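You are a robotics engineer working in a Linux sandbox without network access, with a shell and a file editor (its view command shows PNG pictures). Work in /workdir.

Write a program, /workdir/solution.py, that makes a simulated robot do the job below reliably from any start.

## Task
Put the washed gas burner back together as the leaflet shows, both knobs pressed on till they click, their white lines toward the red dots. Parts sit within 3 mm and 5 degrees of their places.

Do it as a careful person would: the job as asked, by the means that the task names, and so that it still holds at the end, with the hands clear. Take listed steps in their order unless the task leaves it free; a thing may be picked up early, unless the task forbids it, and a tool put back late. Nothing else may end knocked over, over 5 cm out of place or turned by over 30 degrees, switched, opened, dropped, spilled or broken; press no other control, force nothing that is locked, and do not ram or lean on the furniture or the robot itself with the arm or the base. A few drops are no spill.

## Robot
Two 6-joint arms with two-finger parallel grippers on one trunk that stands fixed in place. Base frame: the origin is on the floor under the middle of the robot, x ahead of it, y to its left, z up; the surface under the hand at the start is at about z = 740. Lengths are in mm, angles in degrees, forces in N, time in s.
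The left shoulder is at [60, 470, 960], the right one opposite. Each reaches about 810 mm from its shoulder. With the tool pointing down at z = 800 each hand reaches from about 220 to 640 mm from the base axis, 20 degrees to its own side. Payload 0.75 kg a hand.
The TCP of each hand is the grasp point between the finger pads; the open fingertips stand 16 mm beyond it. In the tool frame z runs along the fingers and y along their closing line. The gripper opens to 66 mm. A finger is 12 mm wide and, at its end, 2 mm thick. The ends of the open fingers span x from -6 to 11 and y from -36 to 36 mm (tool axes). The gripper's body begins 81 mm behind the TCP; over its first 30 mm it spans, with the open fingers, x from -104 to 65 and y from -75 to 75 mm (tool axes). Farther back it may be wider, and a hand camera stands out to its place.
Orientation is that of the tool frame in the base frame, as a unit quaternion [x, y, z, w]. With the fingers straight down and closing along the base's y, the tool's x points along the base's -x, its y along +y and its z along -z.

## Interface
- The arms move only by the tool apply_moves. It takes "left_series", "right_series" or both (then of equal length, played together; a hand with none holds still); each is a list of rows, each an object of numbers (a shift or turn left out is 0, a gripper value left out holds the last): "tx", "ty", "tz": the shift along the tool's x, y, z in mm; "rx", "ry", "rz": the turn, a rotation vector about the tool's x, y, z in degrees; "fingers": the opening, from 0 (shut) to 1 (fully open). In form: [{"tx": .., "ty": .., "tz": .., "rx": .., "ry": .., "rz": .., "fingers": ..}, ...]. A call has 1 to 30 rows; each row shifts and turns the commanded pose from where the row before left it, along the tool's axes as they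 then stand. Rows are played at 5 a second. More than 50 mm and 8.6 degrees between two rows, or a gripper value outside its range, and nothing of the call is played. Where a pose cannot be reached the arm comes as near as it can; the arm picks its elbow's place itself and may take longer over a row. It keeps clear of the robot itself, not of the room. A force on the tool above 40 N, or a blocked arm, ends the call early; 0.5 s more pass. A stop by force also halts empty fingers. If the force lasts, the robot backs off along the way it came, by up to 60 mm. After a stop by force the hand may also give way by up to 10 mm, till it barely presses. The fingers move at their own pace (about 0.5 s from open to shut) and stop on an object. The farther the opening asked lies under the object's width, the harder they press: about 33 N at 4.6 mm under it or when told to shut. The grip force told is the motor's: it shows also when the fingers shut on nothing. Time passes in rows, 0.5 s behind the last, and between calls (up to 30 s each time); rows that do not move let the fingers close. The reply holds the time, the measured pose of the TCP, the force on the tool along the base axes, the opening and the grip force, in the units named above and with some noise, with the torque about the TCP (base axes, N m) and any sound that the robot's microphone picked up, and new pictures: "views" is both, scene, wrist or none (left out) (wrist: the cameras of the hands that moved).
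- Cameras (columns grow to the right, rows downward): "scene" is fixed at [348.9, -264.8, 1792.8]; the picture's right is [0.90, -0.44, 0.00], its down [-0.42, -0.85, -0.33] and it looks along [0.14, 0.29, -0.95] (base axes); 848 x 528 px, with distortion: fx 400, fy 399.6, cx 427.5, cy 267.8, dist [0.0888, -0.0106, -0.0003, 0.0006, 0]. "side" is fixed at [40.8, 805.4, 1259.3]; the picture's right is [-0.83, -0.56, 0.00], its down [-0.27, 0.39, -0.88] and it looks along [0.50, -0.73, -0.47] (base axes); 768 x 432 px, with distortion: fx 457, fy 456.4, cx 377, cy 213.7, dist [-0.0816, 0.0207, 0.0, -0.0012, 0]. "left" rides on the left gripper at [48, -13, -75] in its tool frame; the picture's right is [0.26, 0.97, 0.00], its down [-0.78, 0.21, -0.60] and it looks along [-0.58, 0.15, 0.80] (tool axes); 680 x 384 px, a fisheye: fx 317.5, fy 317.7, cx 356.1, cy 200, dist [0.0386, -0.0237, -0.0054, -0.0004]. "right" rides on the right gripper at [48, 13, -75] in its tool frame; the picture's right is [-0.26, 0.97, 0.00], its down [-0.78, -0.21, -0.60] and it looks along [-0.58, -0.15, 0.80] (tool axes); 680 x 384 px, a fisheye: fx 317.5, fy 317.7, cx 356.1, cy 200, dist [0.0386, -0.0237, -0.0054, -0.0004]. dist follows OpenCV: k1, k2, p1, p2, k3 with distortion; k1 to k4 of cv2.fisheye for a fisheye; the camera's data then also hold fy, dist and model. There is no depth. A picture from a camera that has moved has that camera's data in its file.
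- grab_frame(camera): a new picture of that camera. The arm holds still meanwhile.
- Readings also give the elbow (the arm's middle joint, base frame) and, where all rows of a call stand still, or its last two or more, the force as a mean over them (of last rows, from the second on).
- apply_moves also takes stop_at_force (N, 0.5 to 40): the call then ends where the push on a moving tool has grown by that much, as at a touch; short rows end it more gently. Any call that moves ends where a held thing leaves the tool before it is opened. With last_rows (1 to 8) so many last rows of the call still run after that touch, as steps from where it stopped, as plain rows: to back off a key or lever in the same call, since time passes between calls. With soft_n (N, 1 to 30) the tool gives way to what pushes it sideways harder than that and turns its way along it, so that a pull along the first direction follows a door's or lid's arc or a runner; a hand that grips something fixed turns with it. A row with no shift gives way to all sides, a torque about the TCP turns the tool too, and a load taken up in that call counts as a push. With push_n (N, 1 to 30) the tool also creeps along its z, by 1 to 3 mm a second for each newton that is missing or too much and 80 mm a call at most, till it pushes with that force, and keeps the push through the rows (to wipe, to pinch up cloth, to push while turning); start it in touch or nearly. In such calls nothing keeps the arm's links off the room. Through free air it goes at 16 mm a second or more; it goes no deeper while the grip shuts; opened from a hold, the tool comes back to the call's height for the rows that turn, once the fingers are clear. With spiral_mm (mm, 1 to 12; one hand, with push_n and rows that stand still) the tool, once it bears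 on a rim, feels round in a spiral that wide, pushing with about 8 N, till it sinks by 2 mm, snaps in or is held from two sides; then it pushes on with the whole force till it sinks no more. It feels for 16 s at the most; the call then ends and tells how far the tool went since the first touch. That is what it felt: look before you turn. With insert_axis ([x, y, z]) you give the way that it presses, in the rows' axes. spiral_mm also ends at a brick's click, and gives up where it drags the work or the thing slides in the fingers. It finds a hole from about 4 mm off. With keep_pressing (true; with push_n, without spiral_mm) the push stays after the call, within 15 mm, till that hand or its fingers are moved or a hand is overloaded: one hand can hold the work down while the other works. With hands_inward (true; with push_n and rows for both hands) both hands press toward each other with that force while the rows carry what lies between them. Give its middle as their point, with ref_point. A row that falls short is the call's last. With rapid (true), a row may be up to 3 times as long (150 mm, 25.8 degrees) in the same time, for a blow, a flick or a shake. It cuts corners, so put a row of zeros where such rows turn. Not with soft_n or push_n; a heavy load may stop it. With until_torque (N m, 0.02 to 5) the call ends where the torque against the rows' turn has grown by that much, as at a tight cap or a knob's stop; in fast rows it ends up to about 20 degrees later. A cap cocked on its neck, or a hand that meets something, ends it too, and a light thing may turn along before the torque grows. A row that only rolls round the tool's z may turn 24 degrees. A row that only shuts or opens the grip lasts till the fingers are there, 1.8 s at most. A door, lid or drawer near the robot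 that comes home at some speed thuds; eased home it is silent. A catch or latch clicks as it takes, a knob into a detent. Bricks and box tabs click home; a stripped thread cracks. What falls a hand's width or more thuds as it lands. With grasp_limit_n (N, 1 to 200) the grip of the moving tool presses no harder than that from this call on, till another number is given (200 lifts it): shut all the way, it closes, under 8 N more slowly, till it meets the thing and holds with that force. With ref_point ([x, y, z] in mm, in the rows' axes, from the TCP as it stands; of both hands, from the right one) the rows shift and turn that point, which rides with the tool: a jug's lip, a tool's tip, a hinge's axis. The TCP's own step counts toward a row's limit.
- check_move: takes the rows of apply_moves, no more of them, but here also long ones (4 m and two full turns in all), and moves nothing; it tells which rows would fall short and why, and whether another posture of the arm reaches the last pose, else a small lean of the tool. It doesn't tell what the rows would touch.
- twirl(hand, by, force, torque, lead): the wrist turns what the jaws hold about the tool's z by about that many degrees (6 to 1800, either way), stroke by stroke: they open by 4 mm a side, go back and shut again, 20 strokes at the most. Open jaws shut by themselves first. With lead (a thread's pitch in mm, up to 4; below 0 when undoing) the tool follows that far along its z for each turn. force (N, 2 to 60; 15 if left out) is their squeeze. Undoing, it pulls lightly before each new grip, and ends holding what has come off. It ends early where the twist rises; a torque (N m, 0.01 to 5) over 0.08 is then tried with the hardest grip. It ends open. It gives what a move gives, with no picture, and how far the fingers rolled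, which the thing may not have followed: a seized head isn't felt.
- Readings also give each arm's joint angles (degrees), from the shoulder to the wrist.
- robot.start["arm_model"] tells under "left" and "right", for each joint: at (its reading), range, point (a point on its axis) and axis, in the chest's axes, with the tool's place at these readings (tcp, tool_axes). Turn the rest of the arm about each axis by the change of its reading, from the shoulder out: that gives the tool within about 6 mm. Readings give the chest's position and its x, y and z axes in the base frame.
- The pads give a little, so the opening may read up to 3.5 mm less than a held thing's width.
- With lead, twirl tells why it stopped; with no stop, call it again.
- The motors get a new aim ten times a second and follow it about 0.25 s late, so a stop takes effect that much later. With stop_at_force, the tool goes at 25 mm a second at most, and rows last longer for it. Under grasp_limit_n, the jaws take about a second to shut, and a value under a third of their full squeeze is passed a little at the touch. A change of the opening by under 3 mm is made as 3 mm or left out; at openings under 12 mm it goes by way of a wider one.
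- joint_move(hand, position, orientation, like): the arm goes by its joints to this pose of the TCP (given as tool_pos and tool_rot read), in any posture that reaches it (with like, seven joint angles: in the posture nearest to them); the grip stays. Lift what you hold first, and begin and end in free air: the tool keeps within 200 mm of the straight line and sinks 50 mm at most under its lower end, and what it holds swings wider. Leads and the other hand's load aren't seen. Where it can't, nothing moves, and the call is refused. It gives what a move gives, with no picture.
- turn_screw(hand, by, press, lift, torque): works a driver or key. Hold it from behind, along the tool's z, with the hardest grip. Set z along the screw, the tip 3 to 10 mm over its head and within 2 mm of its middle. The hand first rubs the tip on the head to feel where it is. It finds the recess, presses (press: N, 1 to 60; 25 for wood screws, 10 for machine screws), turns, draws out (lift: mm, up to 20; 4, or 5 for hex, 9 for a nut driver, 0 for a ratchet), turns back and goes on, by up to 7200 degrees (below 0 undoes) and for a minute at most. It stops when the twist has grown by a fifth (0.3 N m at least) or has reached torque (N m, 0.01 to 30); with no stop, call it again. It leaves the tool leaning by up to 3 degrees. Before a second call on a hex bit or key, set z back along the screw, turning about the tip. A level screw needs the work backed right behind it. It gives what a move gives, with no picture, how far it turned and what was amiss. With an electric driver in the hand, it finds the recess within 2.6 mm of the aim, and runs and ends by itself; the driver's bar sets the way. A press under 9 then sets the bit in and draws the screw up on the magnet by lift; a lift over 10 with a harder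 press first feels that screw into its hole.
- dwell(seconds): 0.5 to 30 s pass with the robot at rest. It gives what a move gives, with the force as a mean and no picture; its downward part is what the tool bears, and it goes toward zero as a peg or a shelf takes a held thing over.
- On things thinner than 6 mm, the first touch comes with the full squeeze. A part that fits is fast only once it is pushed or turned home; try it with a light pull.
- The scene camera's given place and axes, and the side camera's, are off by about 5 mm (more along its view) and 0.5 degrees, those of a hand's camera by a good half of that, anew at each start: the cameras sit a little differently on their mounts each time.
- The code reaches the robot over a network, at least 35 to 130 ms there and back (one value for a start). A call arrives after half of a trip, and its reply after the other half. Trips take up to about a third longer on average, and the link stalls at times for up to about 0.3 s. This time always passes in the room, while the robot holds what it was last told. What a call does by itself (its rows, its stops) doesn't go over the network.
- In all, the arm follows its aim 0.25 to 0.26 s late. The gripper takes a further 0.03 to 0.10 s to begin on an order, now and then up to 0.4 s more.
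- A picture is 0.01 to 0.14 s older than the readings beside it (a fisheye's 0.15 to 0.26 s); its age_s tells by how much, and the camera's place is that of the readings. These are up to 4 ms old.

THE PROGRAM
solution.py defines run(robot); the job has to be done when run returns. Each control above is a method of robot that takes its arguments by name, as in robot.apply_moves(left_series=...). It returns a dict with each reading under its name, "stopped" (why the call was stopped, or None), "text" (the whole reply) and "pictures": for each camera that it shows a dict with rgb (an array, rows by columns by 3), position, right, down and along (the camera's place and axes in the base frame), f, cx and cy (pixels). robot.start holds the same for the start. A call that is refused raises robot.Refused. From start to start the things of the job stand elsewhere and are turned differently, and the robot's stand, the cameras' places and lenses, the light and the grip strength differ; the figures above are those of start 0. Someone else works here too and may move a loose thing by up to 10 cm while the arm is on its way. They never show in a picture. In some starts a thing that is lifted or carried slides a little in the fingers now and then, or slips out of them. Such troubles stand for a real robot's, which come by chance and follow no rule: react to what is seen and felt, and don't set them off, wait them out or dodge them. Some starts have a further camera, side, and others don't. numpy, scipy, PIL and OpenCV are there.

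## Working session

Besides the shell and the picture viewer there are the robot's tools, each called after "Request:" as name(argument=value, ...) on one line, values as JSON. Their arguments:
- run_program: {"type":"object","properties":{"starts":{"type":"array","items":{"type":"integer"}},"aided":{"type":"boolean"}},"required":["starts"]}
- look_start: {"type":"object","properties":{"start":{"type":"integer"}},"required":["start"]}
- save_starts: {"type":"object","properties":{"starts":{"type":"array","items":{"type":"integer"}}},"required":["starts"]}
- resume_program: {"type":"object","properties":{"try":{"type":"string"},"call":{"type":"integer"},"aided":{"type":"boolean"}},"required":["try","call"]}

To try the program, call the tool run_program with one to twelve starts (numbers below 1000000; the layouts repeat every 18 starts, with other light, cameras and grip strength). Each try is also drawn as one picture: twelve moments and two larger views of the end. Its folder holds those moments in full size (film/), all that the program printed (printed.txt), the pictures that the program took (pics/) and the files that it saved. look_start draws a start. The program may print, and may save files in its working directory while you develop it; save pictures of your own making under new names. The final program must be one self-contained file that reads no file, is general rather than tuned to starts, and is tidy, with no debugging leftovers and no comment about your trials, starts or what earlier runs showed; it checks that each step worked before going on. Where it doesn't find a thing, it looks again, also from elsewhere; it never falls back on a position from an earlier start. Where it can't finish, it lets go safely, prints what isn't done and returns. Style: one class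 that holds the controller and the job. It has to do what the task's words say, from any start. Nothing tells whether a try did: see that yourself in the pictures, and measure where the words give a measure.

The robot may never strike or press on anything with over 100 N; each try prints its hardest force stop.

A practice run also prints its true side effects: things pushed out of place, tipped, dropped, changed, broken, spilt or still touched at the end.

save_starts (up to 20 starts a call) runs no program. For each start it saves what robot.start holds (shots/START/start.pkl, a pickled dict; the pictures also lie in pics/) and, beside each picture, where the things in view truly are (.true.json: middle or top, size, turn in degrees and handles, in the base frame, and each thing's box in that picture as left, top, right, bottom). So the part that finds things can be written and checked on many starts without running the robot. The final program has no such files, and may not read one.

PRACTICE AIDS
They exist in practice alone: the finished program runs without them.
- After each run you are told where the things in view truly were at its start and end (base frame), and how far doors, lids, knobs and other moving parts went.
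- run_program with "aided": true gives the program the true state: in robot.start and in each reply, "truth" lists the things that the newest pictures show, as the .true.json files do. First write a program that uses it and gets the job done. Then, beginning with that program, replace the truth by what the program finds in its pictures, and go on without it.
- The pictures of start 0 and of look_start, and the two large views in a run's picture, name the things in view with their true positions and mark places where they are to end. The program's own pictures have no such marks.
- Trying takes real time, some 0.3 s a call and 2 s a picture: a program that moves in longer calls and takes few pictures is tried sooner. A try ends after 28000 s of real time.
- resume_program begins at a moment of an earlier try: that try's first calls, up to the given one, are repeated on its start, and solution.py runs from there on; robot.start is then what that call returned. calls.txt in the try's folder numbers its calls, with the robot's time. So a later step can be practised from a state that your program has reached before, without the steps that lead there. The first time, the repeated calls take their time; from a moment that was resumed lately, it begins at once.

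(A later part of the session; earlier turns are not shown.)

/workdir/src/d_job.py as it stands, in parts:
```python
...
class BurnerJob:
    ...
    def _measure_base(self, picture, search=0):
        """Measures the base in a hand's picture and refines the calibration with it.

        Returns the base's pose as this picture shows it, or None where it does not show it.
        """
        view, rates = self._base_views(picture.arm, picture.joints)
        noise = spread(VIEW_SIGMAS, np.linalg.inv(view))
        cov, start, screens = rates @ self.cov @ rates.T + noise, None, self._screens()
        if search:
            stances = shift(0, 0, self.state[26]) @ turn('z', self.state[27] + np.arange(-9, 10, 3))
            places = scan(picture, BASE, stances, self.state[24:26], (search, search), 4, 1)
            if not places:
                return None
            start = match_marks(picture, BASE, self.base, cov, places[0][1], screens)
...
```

Request:
run_program(starts=[2007,2000], aided=true)

```text
start 2007: the program ran to its end; ended at 1223 s after 778 calls; force stops 0; side effects: none; picture: runs/035_start2007/film.png
truly, at the start (base frame, mm): boiling ring middle [443.0, -56.0, 791.0], turned -87.0 degrees; drip bowl middle [512.0, 224.0, 752.0], turned -92.0 degrees; mixer tube middle [443.0, 328.0, 755.0], turned -23.0 degrees; mixer tube middle [544.0, 104.0, 751.0], turned 113.0 degrees; burner head middle [348.0, 199.0, 770.0], turned -151.0 degrees; flame ring middle [340.0, -308.0, 750.0], turned -167.0 degrees; burner crown middle [446.0, -320.0, 757.0], turned 179.0 degrees; burner cap middle [346.0, -430.0, 752.0], turned -76.0 degrees; pan prong middle [505.0, -313.0, 790.0], turned -93.0 degrees; pan prong middle [565.0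, -316.0, 790.0], turned -93.0 degrees; pan prong middle [500.0, -413.0, 790.0], turned -93.0 degrees; pan prong middle [560.0, -416.0, 790.0], turned -93.0 degrees; gas knob middle [340.0, 334.0, 756.0], turned -92.0 degrees; gas knob middle [395.0, 335.0, 756.0], turned -100.0 degrees; cream bowl tray middle [453.0, 255.0, 746.0], turned -92.0 degrees
truly, at the end (base frame, mm): boiling ring middle [443.0, -56.0, 791.0], turned -87.0 degrees; drip bowl middle [462.0, -56.0, 819.0], turned -91.0 degrees; mixer tube middle [463.0, -70.0, 841.0], turned 117.0 degrees; mixer tube middle [461.0, -41.0, 841.0], turned 163.0 degrees; burner head middle [462.0, -55.0, 848.0], turned -13.0 degrees; flame ring middle [463.0, -56.0, 864.0], turned 154.0 degrees; burner crown middle [462.0, -55.0, 870.0], turned 178.0 degrees; burner cap middle [463.0, -54.0, 884.0], turned 107.0 degrees; pan prong middle [516.0, -103.0, 856.0], turned -42.0 degrees; pan prong middle [413.0, -110.0, 856.0], turned -132.0 degrees; pan prong middle [512.0, 0.0, 856.0], turned 49.0 degrees; pan prong middle [407.0, -5.0, 856.0], turned 138.0 degrees; gas knob middle [321.0, -7.0, 822.0], turned -87.0 degrees; gas knob middle [327.0, -117.0, 822.0], turned -87.0 degrees; spray rose middle [590.0, -655.0, 754.0], turned -90.0 degrees; cream prong tray middle [445.0, -370.0, 751.0], turned -93.0 degrees
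The burner is assembled.

start 2000: the program ran to its end; ended at 1331 s after 860 calls; force stops 0; side effects: none; picture: runs/035_start2000/film.png
truly, at the start (base frame, mm): boiling ring middle [539.0, -57.0, 791.0], turned -93.0 degrees; drip bowl middle [621.0, 218.0, 752.0], turned -87.0 degrees; mixer tube middle [595.0, 342.0, 755.0], turned -87.0 degrees; mixer tube middle [634.0, 365.0, 755.0], turned -122.0 degrees; burner head middle [440.0, 163.0, 770.0], turned -145.0 degrees; flame ring middle [439.0, -278.0, 750.0], turned -62.0 degrees; burner crown middle [542.0, -426.0, 757.0], turned -117.0 degrees; burner cap middle [554.0, -301.0, 752.0], turned 43.0 degrees; pan prong middle [605.0, -270.0, 790.0], turned -90.0 degrees; pan prong middle [665.0, -270.0, 790.0], turned -90.0 degrees; pan prong middle [605.0, -370.0, 790.0], turned -90.0 degrees; pan prong middle [665.0, -370.0, 790.0], turned -90.0 degrees; gas knob middle [416.0, 321.0, 756.0], turned 101.0 degrees; gas knob middle [513.0, 318.0, 756.0], turned -87.0 degrees; cream bowl tray middle [560.0, 245.0, 746.0], turned -87.0 degrees; new cartridge middle [685.0, -810.0, 764.0], turned -90.0 degrees
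truly, at the end (base frame, mm): boiling ring middle [539.0, -57.0, 791.0], turned -93.0 degrees; drip bowl middle [558.0, -59.0, 819.0], turned -90.0 degrees; mixer tube middle [557.0, -73.0, 841.0], turned -65.0 degrees; mixer tube middle [559.0, -43.0, 841.0], turned -94.0 degrees; burner head middle [558.0, -58.0, 848.0], turned -63.0 degrees; flame ring middle [558.0, -57.0, 864.0], turned 144.0 degrees; burner crown middle [559.0, -58.0, 870.0], turned 180.0 degrees; burner cap middle [559.0, -58.0, 884.0], turned 86.0 degrees; pan prong middle [607.0, -111.0, 855.0], turned -48.0 degrees; pan prong middle [613.0, -8.0, 856.0], turned 42.0 degrees; pan prong middle [503.0, -108.0, 856.0], turned -138.0 degrees; pan prong middle [508.0, -2.0, 856.0], turned 133.0 degrees; gas knob middle [423.0, 4.0, 822.0], turned -93.0 degrees; gas knob middle [417.0, -106.0, 822.0], turned -91.0 degrees
The burner is assembled.
```

```bash
cd /workdir; grep -h -E "SKID|SETBACK|!!" runs/035_start2007/notes.txt runs/035_start2000/notes.txt | cut -c1-200 | head -30; head -3 runs/033_start2000/calls.txt; wc -l runs/033_start2000/calls.txt; grep -n joint_move runs/033_start2000/calls.txt | tr '\n' ';'; echo; grep -c joint_move runs/035_start2000/calls.txt; ls runs/033_start2000/pics/*.png | xargs -n1 basename | sed 's/.png//;s/_left/L/;s/_right/R/' | sort -n | tr '\n' ' '
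```

```text
 154   337 SETBACK the mixer tube is no longer where it was
 715  1126    !! ['heard: snap']
 755  1175    !! ['heard: snap']
 129   301 SETBACK the mixer tube is no longer where it was
 723  1150    !! ['heard: snap']
 766  1208    !! ['heard: snap']
1 5.2 s apply_moves
2 6.0 s joint_move
3 12.8 s apply_moves
819 runs/033_start2000/calls.txt
2:2 6.0 s joint_move;5:5 15.2 s joint_move;8:8 26.2 s joint_move;29:29 96.9 s joint_move;58:58 175.7 s joint_move;71:71 212.3 s joint_move;228:228 447.8 s joint_move;515:515 851.8 s joint_move;551:551 906.5 s joint_move;577:577 931.2 s joint_move;581:581 942.2 s joint_move;639:639 1032.6 s joint_move;667:667 1076.5 s joint_move;691:691 1110.5 s joint_move;793:793 1251.9 s joint_move;801:801 1272.6 s joint_move;807:807 1290.5 s joint_move;819:819 1316.6 s joint_move;
14
000L 000R 000_scene 000_side 008_scene 014R 018R 024R 028R 031R 034R 037R 045L 048L 052L 056L 059L 061L 063L 067L 069L 072L 074L 081R 083R 085R 088R 090R 098L 102L 116L 118L 135L 140L 142L 145L 158L 162L 175L 180L 183L 187L 199L 202L 216L 220L 223L 225L 237L 241L 256L 260L 266R 269R 282R 285R 295R 299R 301R 304R 319R 321R 338R 342R 344R 346R 359R 362R 373R 377R 380R 383R 412R 416R 427R 443R 447R 450R 453R 487R 489R 503R 507R 509R 512R 535R 539R 543L 564L 566L 574L 586L 601L 621L 628L 633R 636R 665R 668R 672L 692L 694L 698R 720R 722R 737R 741R 746L 748L 760L 764L 790L 793L 795L 807L 811L 821L 842L 845L 851R 853R 860L 866R 868R 870R 872R 
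```

```bash
cd /workdir; python - <<'E'
p='src/d_job.py'; s=open(p).read()
s=s.replace('''        Returns the base's pose as this picture shows it, or None where it does not show it.
''','''        Returns the base's pose as this picture shows it, or None where it does not show it.
        The base is taken to have skidded only where that explains the picture far better.
''')
open(p,'w').write(s)
E
python dev/build.py final; cp -r src src_v13; cp solution.py dev/final_v13.py; diff dev/final_v12.py solution.py; awk 'length>100' solution.py | wc -l; grep -n -E "say\(|checkpoint|#D|open\(" solution.py; python -c "import solution; print('imports ok')"
```

```text
final 1938 lines
826a827
> SKID_SIGMAS = [4, 4, 0, 0, 0, 1.5]                # how far the base may slide under a firm push
1190a1192
>         The base is taken to have skidded only where that explains the picture far better.
1201a1204,1208
>         if result.quality < 0.6 and not search:
>             skidded = hunt(picture, BASE, self.base, cov + spread(SKID_SIGMAS), screens)
>             if skidded.quality > max(result.quality + 0.3, 0.7) and skidded.count >= 25:
>                 self._loosen_base()
>                 result = skidded
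1205c1212
<         seen = between(picture.pose, result.pose)
---
>         seen, before = between(picture.pose, result.pose), self.base
1208a1216,1218
>         for part in self.parts:
>             if part.seat is not None:
>                 part.pose = self.base @ between(before, part.pose)
1210a1221,1225
> 
>     def _loosen_base(self):
>         """Keeps what the views so far tell of the arms, but no longer trusts the base's place."""
>         self.cov[24:, 24:] += np.diag(np.delete(SKID_SIGMAS, (3, 4)) ** 2)
>         self.prior, self.views = (self.state.copy(), np.linalg.inv(self.cov)), []
0
imports ok
```

Request:
run_program(starts=[2010,2011,2012,2013,2014,2015,2016,2017,2025,2018])

```text
start 2010: the program ran to its end; ended at 1169 s after 740 calls; force stops 0; side effects: none; picture: runs/036_start2010/film.png
truly, at the start (base frame, mm): boiling ring middle [469.0, 100.0, 791.0], turned -92.0 degrees; drip bowl middle [520.0, 351.0, 752.0], turned 3.0 degrees; mixer tube middle [357.0, 429.0, 755.0], turned -32.0 degrees; mixer tube middle [677.0, 428.0, 751.0], turned -168.0 degrees; burner head middle [354.0, 316.0, 770.0], turned -134.0 degrees; flame ring middle [384.0, -130.0, 750.0], turned -90.0 degrees; burner crown middle [440.0, -217.0, 757.0], turned 180.0 degrees; burner cap middle [371.0, -268.0, 752.0], turned 100.0 degrees; pan prong middle [514.0, -126.0, 790.0], turned -90.0 degrees; pan prong middle [574.0, -126.0, 790.0], turned -90.0 degrees; pan prong middle [513.0, -226.0, 790.0], turned -90.0 degrees; pan prong middle [573.0, -226.0, 790.0], turned -90.0 degrees; gas knob middle [303.0, 443.0, 756.0], turned 18.0 degrees; gas knob middle [443.0, 488.0, 756.0], turned -63.0 degrees; cream prong tray middle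 [458.0, -185.0, 751.0], turned -90.0 degrees; cream bowl tray middle [444.0, 403.0, 746.0], turned -89.0 degrees
truly, at the end (base frame, mm): boiling ring middle [469.0, 100.0, 791.0], turned -92.0 degrees; drip bowl middle [488.0, 99.0, 819.0], turned 14.0 degrees; mixer tube middle [487.0, 84.0, 841.0], turned -21.0 degrees; mixer tube middle [488.0, 114.0, 841.0], turned 90.0 degrees; burner head middle [488.0, 99.0, 848.0], turned -154.0 degrees; flame ring middle [488.0, 99.0, 864.0], turned -48.0 degrees; burner crown middle [488.0, 100.0, 870.0], turned -82.0 degrees; burner cap middle [488.0, 100.0, 884.0], turned -96.0 degrees; pan prong middle [539.0, 45.0, 856.0], turned -46.0 degrees; pan prong middle [436.0, 152.0, 856.0], turned 133.0 degrees; pan prong middle [541.0, 150.0, 856.0], turned 43.0 degrees; pan prong middle [435.0, 49.0, 855.0], turned -137.0 degrees; gas knob middle [351.0, 158.0, 822.0], turned -90.0 degrees; gas knob middle [348.0, 48.0, 822.0], turned -91.0 degrees; cream bowl tray middle [444.0, 403.0, 746.0], turned -89.0 degrees; new cartridge middle [585.0, -660.0, 764.0], turned -90.0 degrees
The burner is assembled.

start 2011: the program ran to its end; ended at 1388 s after 888 calls; force stops 0; side effects: none; picture: runs/036_start2011/film.png
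truly, at the start (base frame, mm): boiling ring middle [461.0, -37.0, 791.0], turned -88.0 degrees; drip bowl middle [506.0, 223.0, 752.0], turned -88.0 degrees; mixer tube middle [483.0, 347.0, 755.0], turned -88.0 degrees; mixer tube middle [582.0, 322.0, 755.0], turned 89.0 degrees; burner head middle [325.0, 208.0, 770.0], turned 12.0 degrees; flame ring middle [361.0, -278.0, 750.0], turned -66.0 degrees; burner crown middle [449.0, -406.0, 757.0], turned 138.0 degrees; burner cap middle [484.0, -342.0, 752.0], turned -2.0 degrees; pan prong middle [524.0, -294.0, 790.0], turned -90.0 degrees; pan prong middle [584.0, -293.0, 790.0], turned -90.0 degrees; pan prong middle [525.0, -394.0, 790.0], turned -90.0 degrees; pan prong middle [585.0, -393.0, 790.0], turned -90.0 degrees; gas knob middle [356.0, 316.0, 756.0], turned -37.0 degrees; gas knob middle [435.0, 347.0, 756.0], turned 6.0 degrees; cream bowl tray middle [446.0, 251.0, 746.0], turned -88.0 degrees; cream prong tray middle [470.0, -354.0, 751.0], turned -90.0 degrees
truly, at the end (base frame, mm): boiling ring middle [461.0, -37.0, 791.0], turned -88.0 degrees; drip bowl middle [481.0, -37.0, 819.0], turned -91.0 degrees; mixer tube middle [480.0, -51.0, 841.0], turned 159.0 degrees; mixer tube middle [479.0, -21.0, 841.0], turned 46.0 degrees; burner head middle [481.0, -36.0, 848.0], turned 152.0 degrees; flame ring middle [480.0, -36.0, 864.0], turned 72.0 degrees; burner crown middle [481.0, -36.0, 870.0], turned 136.0 degrees; burner cap middle [481.0, -36.0, 884.0], turned 40.0 degrees; pan prong middle [533.0, -86.0, 855.0], turned -43.0 degrees; pan prong middle [426.0, 15.0, 856.0], turned 137.0 degrees; pan prong middle [430.0, -90.0, 856.0], turned -133.0 degrees; pan prong middle [530.0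, 17.0, 856.0], turned 47.0 degrees; gas knob middle [340.0, 14.0, 822.0], turned -88.0 degrees; gas knob middle [344.0, -96.0, 822.0], turned -88.0 degrees; spray rose middle [590.0, -655.0, 754.0], turned -90.0 degrees; swirl ring middle [590.0, -730.0, 754.0], turned -90.0 degrees
The burner is assembled.

start 2012: the program ran to its end; ended at 1329 s after 838 calls; force stops 0; side effects: none; picture: runs/036_start2012/film.png
truly, at the start (base frame, mm): boiling ring middle [422.0, 133.0, 791.0], turned -90.0 degrees; drip bowl middle [510.0, 370.0, 752.0], turned -90.0 degrees; mixer tube middle [332.0, 291.0, 755.0], turned 25.0 degrees; mixer tube middle [628.0, 429.0, 751.0], turned -130.0 degrees; burner head middle [322.0, 385.0, 770.0], turned -100.0 degrees; flame ring middle [434.0, -99.0, 750.0], turned -166.0 degrees; burner crown middle [437.0, -227.0, 757.0], turned -63.0 degrees; burner cap middle [335.0, -221.0, 752.0], turned 144.0 degrees; pan prong middle [523.0, -121.0, 790.0], turned -91.0 degrees; pan prong middle [583.0, -122.0, 790.0], turned -91.0 degrees; pan prong middle [522.0, -221.0, 790.0], turned -91.0 degrees; pan prong middle [582.0, -222.0, 790.0], turned -91.0 degrees; gas knob middle [335.0, 475.0, 756.0], turned -90.0 degrees; gas knob middle [401.0, 486.0, 756.0], turned -136.0 degrees; cream bowl tray middle [450.0, 400.0, 746.0], turned -90.0 degrees; cream prong tray middle [467.0, -180.0, 751.0], turned -91.0 degrees
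truly, at the end (base frame, mm): boiling ring middle [422.0, 133.0, 791.0], turned -90.0 degrees; drip bowl middle [441.0, 133.0, 819.0], turned -104.0 degrees; mixer tube middle [441.0, 118.0, 841.0], turned 83.0 degrees; mixer tube middle [441.0, 148.0, 841.0], turned 172.0 degrees; burner head middle [441.0, 134.0, 848.0], turned -131.0 degrees; flame ring middle [441.0, 133.0, 864.0], turned -151.0 degrees; burner crown middle [442.0, 133.0, 870.0], turned 74.0 degrees; burner cap middle [441.0, 134.0, 884.0], turned 27.0 degrees; pan prong middle [493.0, 83.0, 856.0], turned -45.0 degrees; pan prong middle [388.0, 185.0, 856.0], turned 135.0 degrees; pan prong middle [494.0, 187.0, 856.0], turned 46.0 degrees; pan prong middle [390.0, 81.0, 855.0], turned -135.0 degrees; gas knob middle [303.0, 77.0, 822.0], turned -88.0 degrees; gas knob middle [302.0, 187.0, 822.0], turned -89.0 degrees; cream bowl tray middle [450.0, 400.0, 746.0], turned -90.0 degrees; new cartridge middle [585.0, -660.0, 764.0], turned -90.0 degrees
The burner is assembled.

start 2013: the program ran to its end; ended at 1323 s after 851 calls; force stops 0; side effects: none; picture: runs/036_start2013/film.png
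truly, at the start (base frame, mm): boiling ring middle [443.0, 55.0, 791.0], turned -85.0 degrees; drip bowl middle [513.0, 306.0, 752.0], turned -91.0 degrees; mixer tube middle [412.0, 360.0, 755.0], turned -6.0 degrees; mixer tube middle [657.0, 373.0, 751.0], turned 4.0 degrees; burner head middle [362.0, 283.0, 770.0], turned -91.0 degrees; flame ring middle [378.0, -156.0, 750.0], turned 77.0 degrees; burner crown middle [442.0, -323.0, 757.0], turned -118.0 degrees; burner cap middle [322.0, -330.0, 752.0], turned 26.0 degrees; pan prong middle [505.0, -170.0, 790.0], turned -90.0 degrees; pan prong middle [565.0, -170.0, 790.0], turned -90.0 degrees; pan prong middle [505.0, -270.0, 790.0], turned -90.0 degrees; pan prong middle [565.0, -270.0, 790.0], turned -90.0 degrees; gas knob middle [343.0, 386.0, 756.0], turned 55.0 degrees; gas knob middle [448.0, 424.0, 756.0], turned -95.0 degrees; cream prong tray middle [450.0, -230.0, 751.0], turned -90.0 degrees; cream bowl tray middle [453.0, 337.0, 746.0], turned -91.0 degrees
truly, at the end (base frame, mm): boiling ring middle [443.0, 55.0, 791.0], turned -85.0 degrees; drip bowl middle [463.0, 56.0, 819.0], turned -89.0 degrees; mixer tube middle [461.0, 71.0, 841.0], turned -31.0 degrees; mixer tube middle [464.0, 41.0, 841.0], turned -4.0 degrees; burner head middle [463.0, 57.0, 848.0], turned -85.0 degrees; flame ring middle [462.0, 58.0, 864.0], turned -18.0 degrees; burner crown middle [463.0, 58.0, 870.0], turned -175.0 degrees; burner cap middle [463.0, 58.0, 884.0], turned -63.0 degrees; pan prong middle [519.0, 10.0, 856.0], turned -40.0 degrees; pan prong middle [406.0, 105.0, 856.0], turned 141.0 degrees; pan prong middle [415.0, 0.0, 856.0], turned -130.0 degrees; pan prong middle [511.0, 113.0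, 856.0], turned 50.0 degrees; gas knob middle [320.0, 100.0, 822.0], turned -86.0 degrees; gas knob middle [329.0, -10.0, 822.0], turned -84.0 degrees; new cartridge middle [585.0, -710.0, 764.0], turned -90.0 degrees; swirl ring middle [590.0, -630.0, 754.0], turned -90.0 degrees
The burner is assembled.

start 2014: the program ran to its end; ended at 1304 s after 796 calls; force stops 0; side effects: none; picture: runs/036_start2014/film.png
truly, at the start (base frame, mm): boiling ring middle [430.0, 58.0, 791.0], turned -82.0 degrees; drip bowl middle [513.0, 311.0, 752.0], turned -13.0 degrees; mixer tube middle [488.0, 449.0, 755.0], turned -94.0 degrees; mixer tube middle [623.0, 479.0, 751.0], turned -65.0 degrees; burner head middle [319.0, 330.0, 770.0], turned 87.0 degrees; flame ring middle [419.0, -188.0, 750.0], turned -68.0 degrees; burner crown middle [409.0, -303.0, 757.0], turned -47.0 degrees; burner cap middle [321.0, -332.0, 752.0], turned 118.0 degrees; pan prong middle [508.0, -200.0, 790.0], turned -91.0 degrees; pan prong middle [568.0, -201.0, 790.0], turned -91.0 degrees; pan prong middle [505.0, -300.0, 790.0], turned -91.0 degrees; pan prong middle [565.0, -301.0, 790.0], turned -91.0 degrees; gas knob middle [309.0, 450.0, 756.0], turned -148.0 degrees; gas knob middle [437.0, 438.0, 756.0], turned -12.0 degrees; cream prong tray middle [451.0, -258.0, 751.0], turned -91.0 degrees; cream bowl tray middle [441.0, 357.0, 746.0], turned -94.0 degrees
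truly, at the end (base frame, mm): boiling ring middle [430.0, 58.0, 791.0], turned -82.0 degrees; drip bowl middle [449.0, 61.0, 819.0], turned 30.0 degrees; mixer tube middle [452.0, 45.0, 841.0], turned -117.0 degrees; mixer tube middle [447.0, 75.0, 841.0], turned -102.0 degrees; burner head middle [450.0, 61.0, 848.0], turned -24.0 degrees; flame ring middle [450.0, 61.0, 864.0], turned 30.0 degrees; burner crown middle [450.0, 61.0, 870.0], turned 96.0 degrees; burner cap middle [450.0, 61.0, 884.0], turned 3.0 degrees; pan prong middle [508.0, 15.0, 856.0], turned -36.0 degrees; pan prong middle [392.0, 105.0, 856.0], turned 143.0 degrees; pan prong middle [405.0, 2.0, 856.0], turned -127.0 degrees; pan prong middle [493.0, 118.0, 855.0], turned 53.0 degrees; gas knob middle [305.0, 96.0, 822.0], turned -82.0 degrees; gas knob middle [320.0, -13.0, 822.0], turned -81.0 degrees; swirl ring middle [590.0, -630.0, 754.0], turned -90.0 degrees; new cartridge middle [585.0, -710.0, 764.0], turned -90.0 degrees
The burner is assembled.

start 2015: the program ran to its end; ended at 1920 s after 1120 calls; force stops 0; side effects: none; picture: runs/036_start2015/film.png
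truly, at the start (base frame, mm): boiling ring middle [470.0, -37.0, 791.0], turned -85.0 degrees; drip bowl middle [530.0, 218.0, 752.0], turned 165.0 degrees; mixer tube middle [387.0, 295.0, 755.0], turned 111.0 degrees; mixer tube middle [690.0, 222.0, 751.0], turned 28.0 degrees; burner head middle [321.0, 201.0, 770.0], turned -86.0 degrees; flame ring middle [362.0, -313.0, 750.0], turned -87.0 degrees; burner crown middle [400.0, -429.0, 757.0], turned -97.0 degrees; burner cap middle [450.0, -214.0, 753.0], turned 31.0 degrees; pan prong middle [505.0, -270.0, 790.0], turned -90.0 degrees; pan prong middle [565.0, -270.0, 790.0], turned -90.0 degrees; pan prong middle [505.0, -370.0, 790.0], turned -90.0 degrees; pan prong middle [565.0, -371.0, 790.0], turned -90.0 degrees; gas knob middle [325.0, 325.0, 756.0], turned -60.0 degrees; gas knob middle [410.0, 347.0, 756.0], turned -93.0 degrees; cream bowl tray middle [449.0, 270.0, 746.0], turned -93.0 degrees; cream prong tray middle [450.0, -330.0, 751.0], turned -90.0 degrees
truly, at the end (base frame, mm): boiling ring middle [470.0, -37.0, 791.0], turned -85.0 degrees; drip bowl middle [489.0, -37.0, 819.0], turned -155.0 degrees; mixer tube middle [491.0, -51.0, 841.0], turned -109.0 degrees; mixer tube middle [488.0, -21.0, 841.0], turned -12.0 degrees; burner head middle [489.0, -35.0, 848.0], turned 48.0 degrees; flame ring middle [489.0, -35.0, 864.0], turned -142.0 degrees; burner crown middle [489.0, -35.0, 870.0], turned 28.0 degrees; burner cap middle [490.0, -35.0, 884.0], turned -84.0 degrees; pan prong middle [545.0, -83.0, 855.0], turned -40.0 degrees; pan prong middle [433.0, 12.0, 856.0], turned 141.0 degrees; pan prong middle [537.0, 21.0, 856.0], turned 50.0 degrees; pan prong middle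 [443.0, -92.0, 855.0], turned -130.0 degrees; gas knob middle [325.0, 325.0, 756.0], turned -60.0 degrees; gas knob middle [438.0, 271.0, 761.0], turned -61.0 degrees; spray rose middle [590.0, -655.0, 754.0], turned -90.0 degrees; swirl ring middle [590.0, -730.0, 754.0], turned -90.0 degrees
Not done: the fingers did not close on the knob; not fitted: knob, knob.

start 2016: the program ran to its end; ended at 2040 s after 692 calls; force stops 0; side effects: none; picture: runs/036_start2016/film.png
truly, at the start (base frame, mm): boiling ring middle [526.0, 70.0, 791.0], turned -91.0 degrees; drip bowl middle [590.0, 328.0, 752.0], turned 6.0 degrees; mixer tube middle [437.0, 372.0, 755.0], turned 122.0 degrees; mixer tube middle [580.0, 477.0, 755.0], turned -45.0 degrees; burner head middle [414.0, 266.0, 770.0], turned 167.0 degrees; flame ring middle [448.0, -206.0, 750.0], turned -90.0 degrees; burner crown middle [512.0, -294.0, 757.0], turned -177.0 degrees; burner cap middle [398.0, -317.0, 752.0], turned 37.0 degrees; pan prong middle [578.0, -202.0, 790.0], turned -90.0 degrees; pan prong middle [638.0, -202.0, 790.0], turned -90.0 degrees; pan prong middle [578.0, -302.0, 790.0], turned -90.0 degrees; pan prong middle [638.0, -302.0, 790.0], turned -90.0 degrees; gas knob middle [367.0, 447.0, 756.0], turned 42.0 degrees; gas knob middle [455.0, 425.0, 756.0], turned -88.0 degrees; cream prong tray middle [523.0, -261.0, 751.0], turned -90.0 degrees; cream bowl tray middle [501.0, 352.0, 746.0], turned -88.0 degrees
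truly, at the end (base frame, mm): boiling ring middle [526.0, 70.0, 791.0], turned -91.0 degrees; drip bowl middle [545.0, 69.0, 819.0], turned 18.0 degrees; mixer tube middle [545.0, 54.0, 841.0], turned -139.0 degrees; mixer tube middle [545.0, 84.0, 841.0], turned -16.0 degrees; burner head middle [545.0, 69.0, 848.0], turned -91.0 degrees; flame ring middle [547.0, 65.0, 867.0], turned 23.0 degrees; burner crown middle [512.0, -294.0, 757.0], turned -177.0 degrees; burner cap middle [398.0, -317.0, 752.0], turned 37.0 degrees; pan prong middle [578.0, -202.0, 790.0], turned -90.0 degrees; pan prong middle [638.0, -202.0, 790.0], turned -90.0 degrees; pan prong middle [578.0, -302.0, 790.0], turned -90.0 degrees; pan prong middle [638.0, -302.0, 790.0], turned -90.0 degrees; gas knob middle [367.0, 447.0, 756.0], turned 42.0 degrees; gas knob middle [455.0, 425.0, 756.0], turned -88.0 degrees; swirl ring middle [640.0, -630.0, 754.0], turned -90.0 degrees; new cartridge middle [635.0, -710.0, 764.0], turned -90.0 degrees
Not done: the flame ring is nowhere to be seen; not fitted: knob, knob, pan prong, pan prong, pan prong, pan prong, flame ring, burner crown, burner cap.

start 2017: the program ran to its end; ended at 1073 s after 706 calls; force stops 0; side effects: none; picture: runs/036_start2017/film.png
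truly, at the start (base frame, mm): boiling ring middle [467.0, 96.0, 791.0], turned -93.0 degrees; drip bowl middle [510.0, 370.0, 752.0], turned -90.0 degrees; mixer tube middle [331.0, 425.0, 755.0], turned 106.0 degrees; mixer tube middle [626.0, 351.0, 751.0], turned 173.0 degrees; burner head middle [326.0, 303.0, 770.0], turned -179.0 degrees; flame ring middle [405.0, -163.0, 750.0], turned -174.0 degrees; burner crown middle [443.0, -257.0, 757.0], turned 173.0 degrees; burner cap middle [326.0, -273.0, 752.0], turned 3.0 degrees; pan prong middle [508.0, -134.0, 790.0], turned -93.0 degrees; pan prong middle [568.0, -137.0, 790.0], turned -93.0 degrees; pan prong middle [502.0, -234.0, 790.0], turned -93.0 degrees; pan prong middle [562.0, -237.0, 790.0], turned -93.0 degrees; gas knob middle [349.0, 500.0, 756.0], turned 43.0 degrees; gas knob middle [407.0, 475.0, 756.0], turned -90.0 degrees; cream bowl tray middle [450.0, 400.0, 746.0], turned -90.0 degrees; cream prong tray middle [450.0, -191.0, 751.0], turned -93.0 degrees
truly, at the end (base frame, mm): boiling ring middle [467.0, 96.0, 791.0], turned -93.0 degrees; drip bowl middle [485.0, 95.0, 819.0], turned -96.0 degrees; mixer tube middle [485.0, 80.0, 841.0], turned 165.0 degrees; mixer tube middle [487.0, 110.0, 841.0], turned 109.0 degrees; burner head middle [485.0, 95.0, 848.0], turned -170.0 degrees; flame ring middle [485.0, 95.0, 864.0], turned -74.0 degrees; burner crown middle [485.0, 95.0, 870.0], turned -70.0 degrees; burner cap middle [485.0, 95.0, 884.0], turned 165.0 degrees; pan prong middle [535.0, 39.0, 856.0], turned -47.0 degrees; pan prong middle [436.0, 150.0, 856.0], turned 131.0 degrees; pan prong middle [540.0, 144.0, 855.0], turned 42.0 degrees; pan prong middle [431.0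, 47.0, 856.0], turned -138.0 degrees; gas knob middle [351.0, 158.0, 822.0], turned -94.0 degrees; gas knob middle [345.0, 48.0, 822.0], turned -93.0 degrees; cream bowl tray middle [450.0, 400.0, 746.0], turned -90.0 degrees; new cartridge middle [585.0, -660.0, 764.0], turned -90.0 degrees
The burner is assembled.

start 2025: the program ran to its end; ended at 1245 s after 754 calls; force stops 0; side effects: none; picture: runs/036_start2025/film.png
truly, at the start (base frame, mm): boiling ring middle [443.0, -56.0, 791.0], turned -87.0 degrees; drip bowl middle [512.0, 224.0, 752.0], turned -92.0 degrees; mixer tube middle [443.0, 328.0, 755.0], turned -23.0 degrees; mixer tube middle [544.0, 104.0, 751.0], turned 113.0 degrees; burner head middle [348.0, 199.0, 770.0], turned -151.0 degrees; flame ring middle [340.0, -308.0, 750.0], turned -167.0 degrees; burner crown middle [446.0, -320.0, 757.0], turned 179.0 degrees; burner cap middle [346.0, -430.0, 752.0], turned -76.0 degrees; pan prong middle [505.0, -313.0, 790.0], turned -93.0 degrees; pan prong middle [565.0, -316.0, 790.0], turned -93.0 degrees; pan prong middle [500.0, -413.0, 790.0], turned -93.0 degrees; pan prong middle [560.0, -416.0, 790.0], turned -93.0 degrees; gas knob middle [340.0, 334.0, 756.0], turned -92.0 degrees; gas knob middle [395.0, 335.0, 756.0], turned -100.0 degrees; cream bowl tray middle [453.0, 255.0, 746.0], turned -92.0 degrees; cream prong tray middle [447.0, -370.0, 751.0], turned -93.0 degrees
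truly, at the end (base frame, mm): boiling ring middle [443.0, -56.0, 791.0], turned -87.0 degrees; drip bowl middle [462.0, -56.0, 819.0], turned 118.0 degrees; mixer tube middle [463.0, -71.0, 841.0], turned 115.0 degrees; mixer tube middle [461.0, -40.0, 841.0], turned 147.0 degrees; burner head middle [462.0, -56.0, 848.0], turned -13.0 degrees; flame ring middle [462.0, -56.0, 864.0], turned 157.0 degrees; burner crown middle [462.0, -56.0, 870.0], turned -133.0 degrees; burner cap middle [462.0, -55.0, 884.0], turned 159.0 degrees; pan prong middle [517.0, -104.0, 856.0], turned -42.0 degrees; pan prong middle [412.0, -110.0, 856.0], turned -132.0 degrees; pan prong middle [512.0, 0.0, 856.0], turned 48.0 degrees; pan prong middle [406.0, -5.0, 856.0], turned 138.0 degrees; gas knob middle [321.0, -7.0, 822.0], turned -87.0 degrees; gas knob middle [327.0, -117.0, 822.0], turned -87.0 degrees; spray rose middle [590.0, -655.0, 754.0], turned -90.0 degrees; cream prong tray middle [447.0, -370.0, 751.0], turned -93.0 degrees
The burner is assembled.

start 2018: the program ran to its end; ended at 1227 s after 805 calls; force stops 0; side effects: none; picture: runs/036_start2018/film.png
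truly, at the start (base frame, mm): boiling ring middle [539.0, -57.0, 791.0], turned -93.0 degrees; drip bowl middle [621.0, 218.0, 752.0], turned -87.0 degrees; mixer tube middle [595.0, 342.0, 755.0], turned -87.0 degrees; mixer tube middle [634.0, 365.0, 755.0], turned -122.0 degrees; burner head middle [440.0, 163.0, 770.0], turned -145.0 degrees; flame ring middle [439.0, -278.0, 750.0], turned -62.0 degrees; burner crown middle [542.0, -426.0, 757.0], turned -117.0 degrees; burner cap middle [554.0, -301.0, 752.0], turned 43.0 degrees; pan prong middle [605.0, -270.0, 790.0], turned -90.0 degrees; pan prong middle [665.0, -270.0, 790.0], turned -90.0 degrees; pan prong middle [605.0, -370.0, 790.0], turned -90.0 degrees; pan prong middle [665.0, -370.0, 790.0], turned -90.0 degrees; gas knob middle [416.0, 321.0, 756.0], turned 101.0 degrees; gas knob middle [513.0, 318.0, 756.0], turned -87.0 degrees; cream bowl tray middle [560.0, 245.0, 746.0], turned -87.0 degrees; cream prong tray middle [550.0, -330.0, 751.0], turned -90.0 degrees
truly, at the end (base frame, mm): boiling ring middle [539.0, -57.0, 791.0], turned -93.0 degrees; drip bowl middle [559.0, -58.0, 819.0], turned -44.0 degrees; mixer tube middle [557.0, -73.0, 841.0], turned 156.0 degrees; mixer tube middle [559.0, -43.0, 841.0], turned -94.0 degrees; burner head middle [558.0, -58.0, 848.0], turned -63.0 degrees; flame ring middle [559.0, -58.0, 864.0], turned 145.0 degrees; burner crown middle [559.0, -57.0, 870.0], turned -165.0 degrees; burner cap middle [559.0, -57.0, 884.0], turned 100.0 degrees; pan prong middle [608.0, -112.0, 856.0], turned -48.0 degrees; pan prong middle [612.0, -9.0, 856.0], turned 42.0 degrees; pan prong middle [502.0, -108.0, 856.0], turned -138.0 degrees; pan prong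 middle [510.0, -3.0, 856.0], turned 132.0 degrees; gas knob middle [423.0, 4.0, 822.0], turned -93.0 degrees; gas knob middle [417.0, -106.0, 822.0], turned -93.0 degrees
The burner is assembled.
```

```bash
cd /workdir; for r in 2015 2016; do echo; echo $r; ls runs/036_start$r/pics/*.png | xargs -n1 basename | sed 's/.png//;s/_left/L/;s/_right/R/;s/_scene/S/' | sort -n | tr '\n' ' '; done
```

```text
2015
000L 000R 000S 000_side 007S 013R 017R 023R 026R 030R 033R 037R 045L 049L 055L 058L 060L 063L 065L 067L 070L 072L 075L 077L 084R 086R 088R 091R 098L 102L 116L 118L 136L 140L 143L 145L 160L 163L 177L 181L 184L 187L 200L 202L 216L 220L 222L 224L 238L 241L 261L 265L 271R 273R 286R 288R 297R 301R 304R 306R 319R 323R 338R 342R 344R 347R 358R 361R 372R 375R 388R 391R 403R 407R 410R 413R 440R 445R 461R 466R 469R 472R 506R 508R 517R 531R 536R 538R 540R 562R 566R 570L 589L 593L 597R 617R 620R 624L 645L 649L 663L 667L 672R 674R 702R 705R 709L 729L 731L 735R 757R 759R 774R 778R 783L 785L 787L 789L 792L 806L 809L 831L 861L 866L 870R 889L 893R 914L 918R 938L 942R 964L 968R 989L 993R 1013L 1017R 1037L 1041R 1063L 1068R 1089L 1093R 1113L 1116R 1137L 1143L 1149S 1153L 1158R 1164L 1170S 1174L 1176L 1179L 
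2016
000L 000R 000S 000_side 007S 013R 015R 019R 023R 026R 028R 031R 039L 043L 049L 053L 057L 060L 064L 066L 069L 071L 073L 076L 082R 085R 087R 089R 097L 100L 113L 116L 134L 138L 140L 144L 157L 160L 174L 178L 182L 185L 198L 200L 211L 224L 228L 231L 233L 246L 250L 271L 276L 282R 286R 300R 304R 315L 320S 325L 327L 334R 339L 343L 345L 352R 359L 365R 372L 374L 381R 386L 392R 397L 402R 409L 414R 419L 423R 427L 433R 439L 444R 449L 451L 453L 455L 457L 459L 461L 464L 470S 475L 477L 483R 490L 493L 495L 502R 508L 514R 521L 523L 529R 534L 540R 545L 550R 557L 562R 566L 570R 574L 580R 586L 591R 595L 597L 599L 602L 604L 606L 608L 611L 616S 621L 623L 629R 631R 637L 640L 646R 652L 658R 665L 667L 673R 678L 683R 689L 694R 700L 705R 709L 714R 718L 723R 729L 734R 738L 740L 742L 745L 747L 749L 751L 
```

View /workdir/runs/036_start2015/film.png

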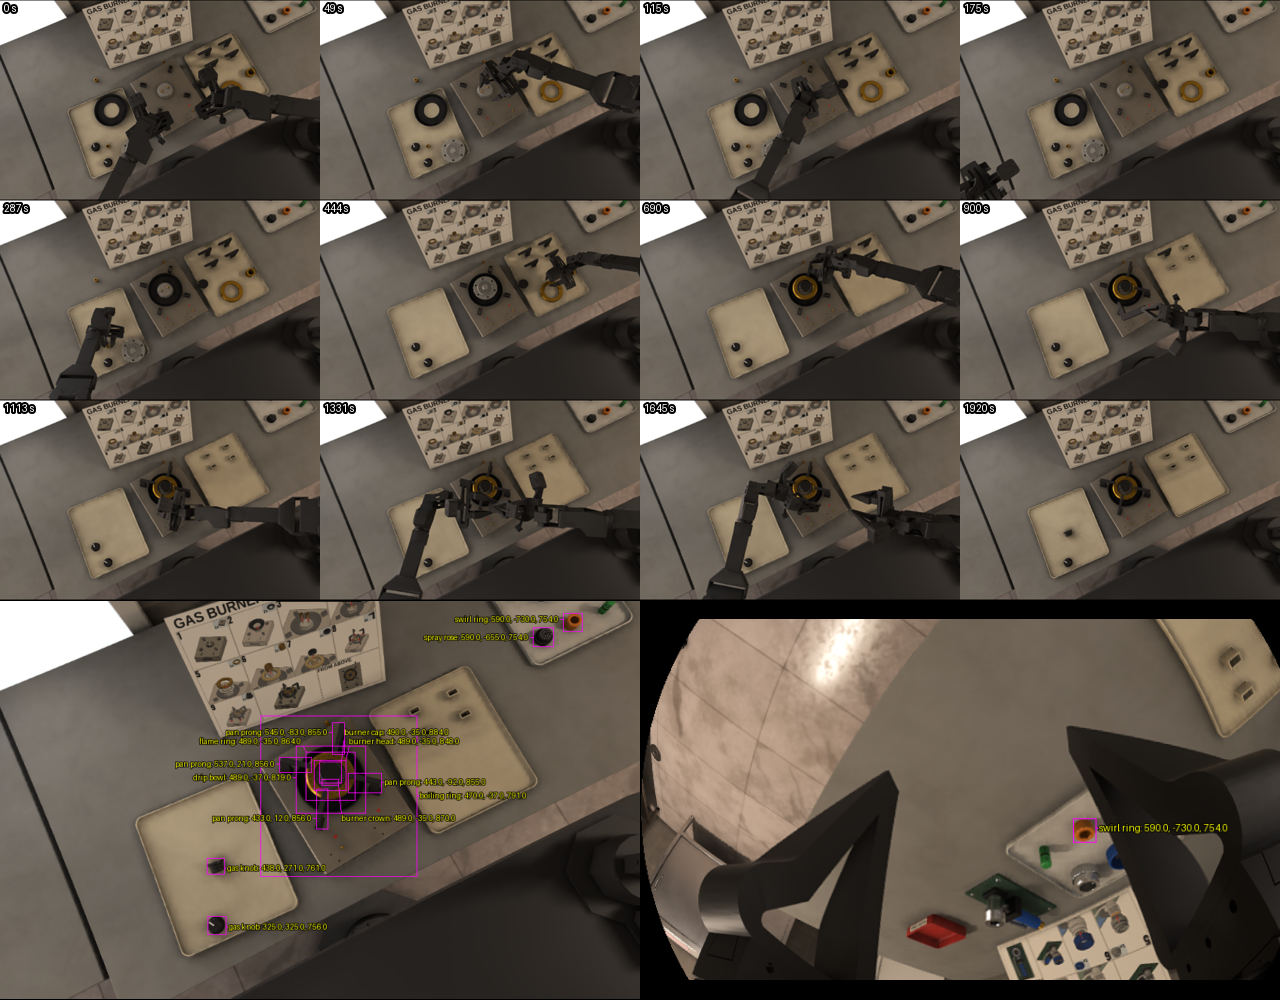

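View /workdir/runs/036_start2016/film.png

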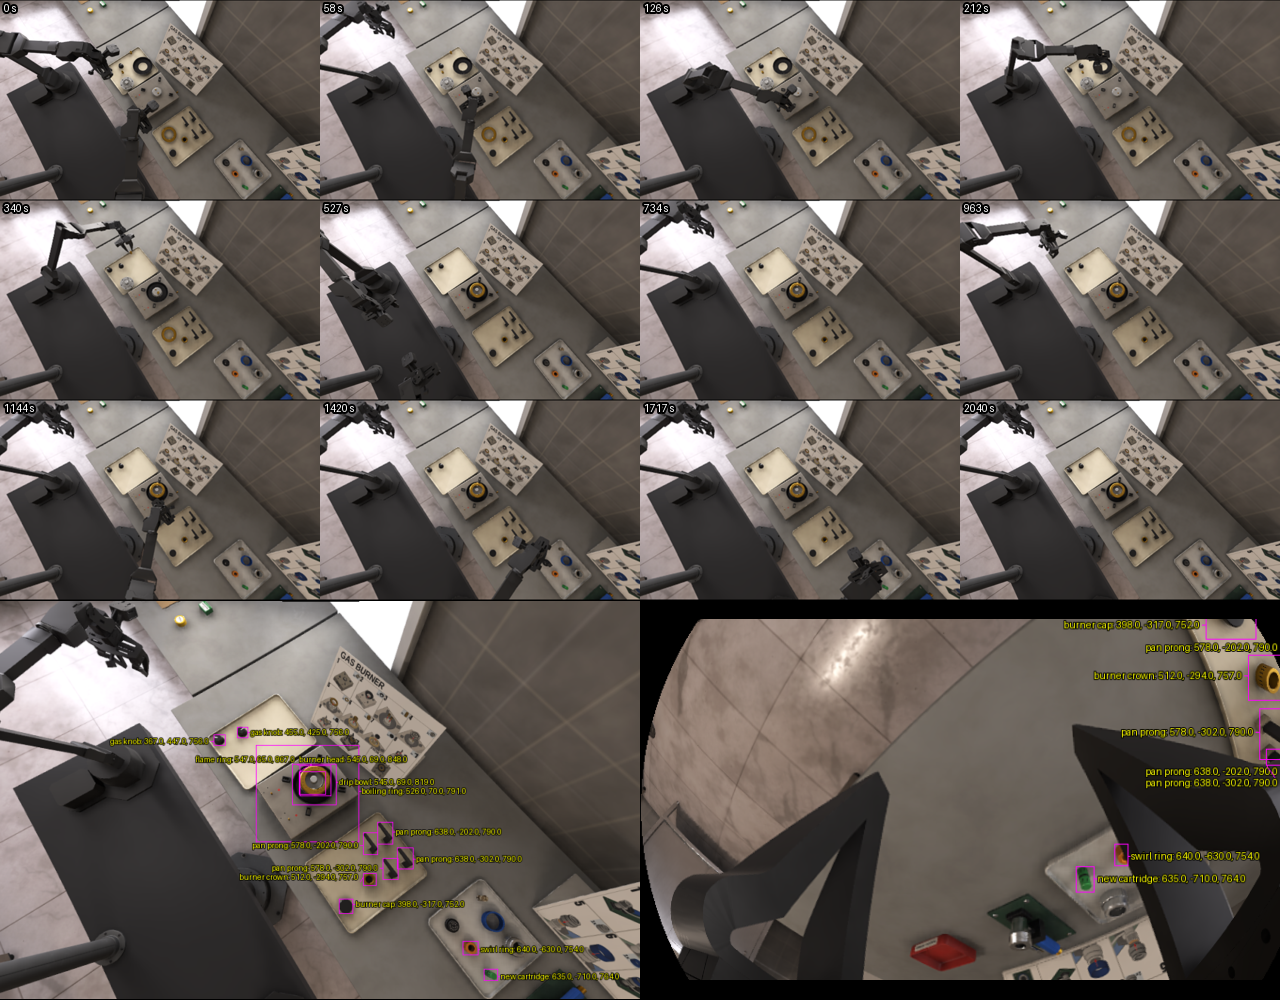

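```bash
cd /workdir; Z=0.8 C=3 dev/pf 036_start2015 787 789 792 806 809 831 861 866 870 889 893 1143; cp v/f.png v/g.png; Z=0.8 C=3 dev/pf 036_start2016 282 286 300 304 315 325 327 334 339; sed -n 268,300p runs/036_start2016/calls.txt | awk '{printf "%s:%s:%s ",$1,$2,substr($4,1,4)}'
```

```text
268:484.9:appl 269:485.8:appl 270:486.6:appl 271:487.7:appl 272:494.5:appl 273:497.9:appl 274:498.8:join 275:505.5:appl 276:510.3:appl 277:510.4:grab 278:518.4:appl 279:519.3:join 280:525.9:appl 281:526.8:join 282:526.9:grab 283:534.5:appl 284:535.3:join 285:542.0:appl 286:544.4:appl 287:544.5:grab 288:551.7:appl 289:551.8:grab 290:560.8:appl 291:563.4:appl 292:564.2:join 293:570.9:appl 294:574.5:appl 295:574.6:grab 296:582.1:appl 297:585.5:appl 298:586.4:join 299:590.2:appl 300:590.4:grab 
```

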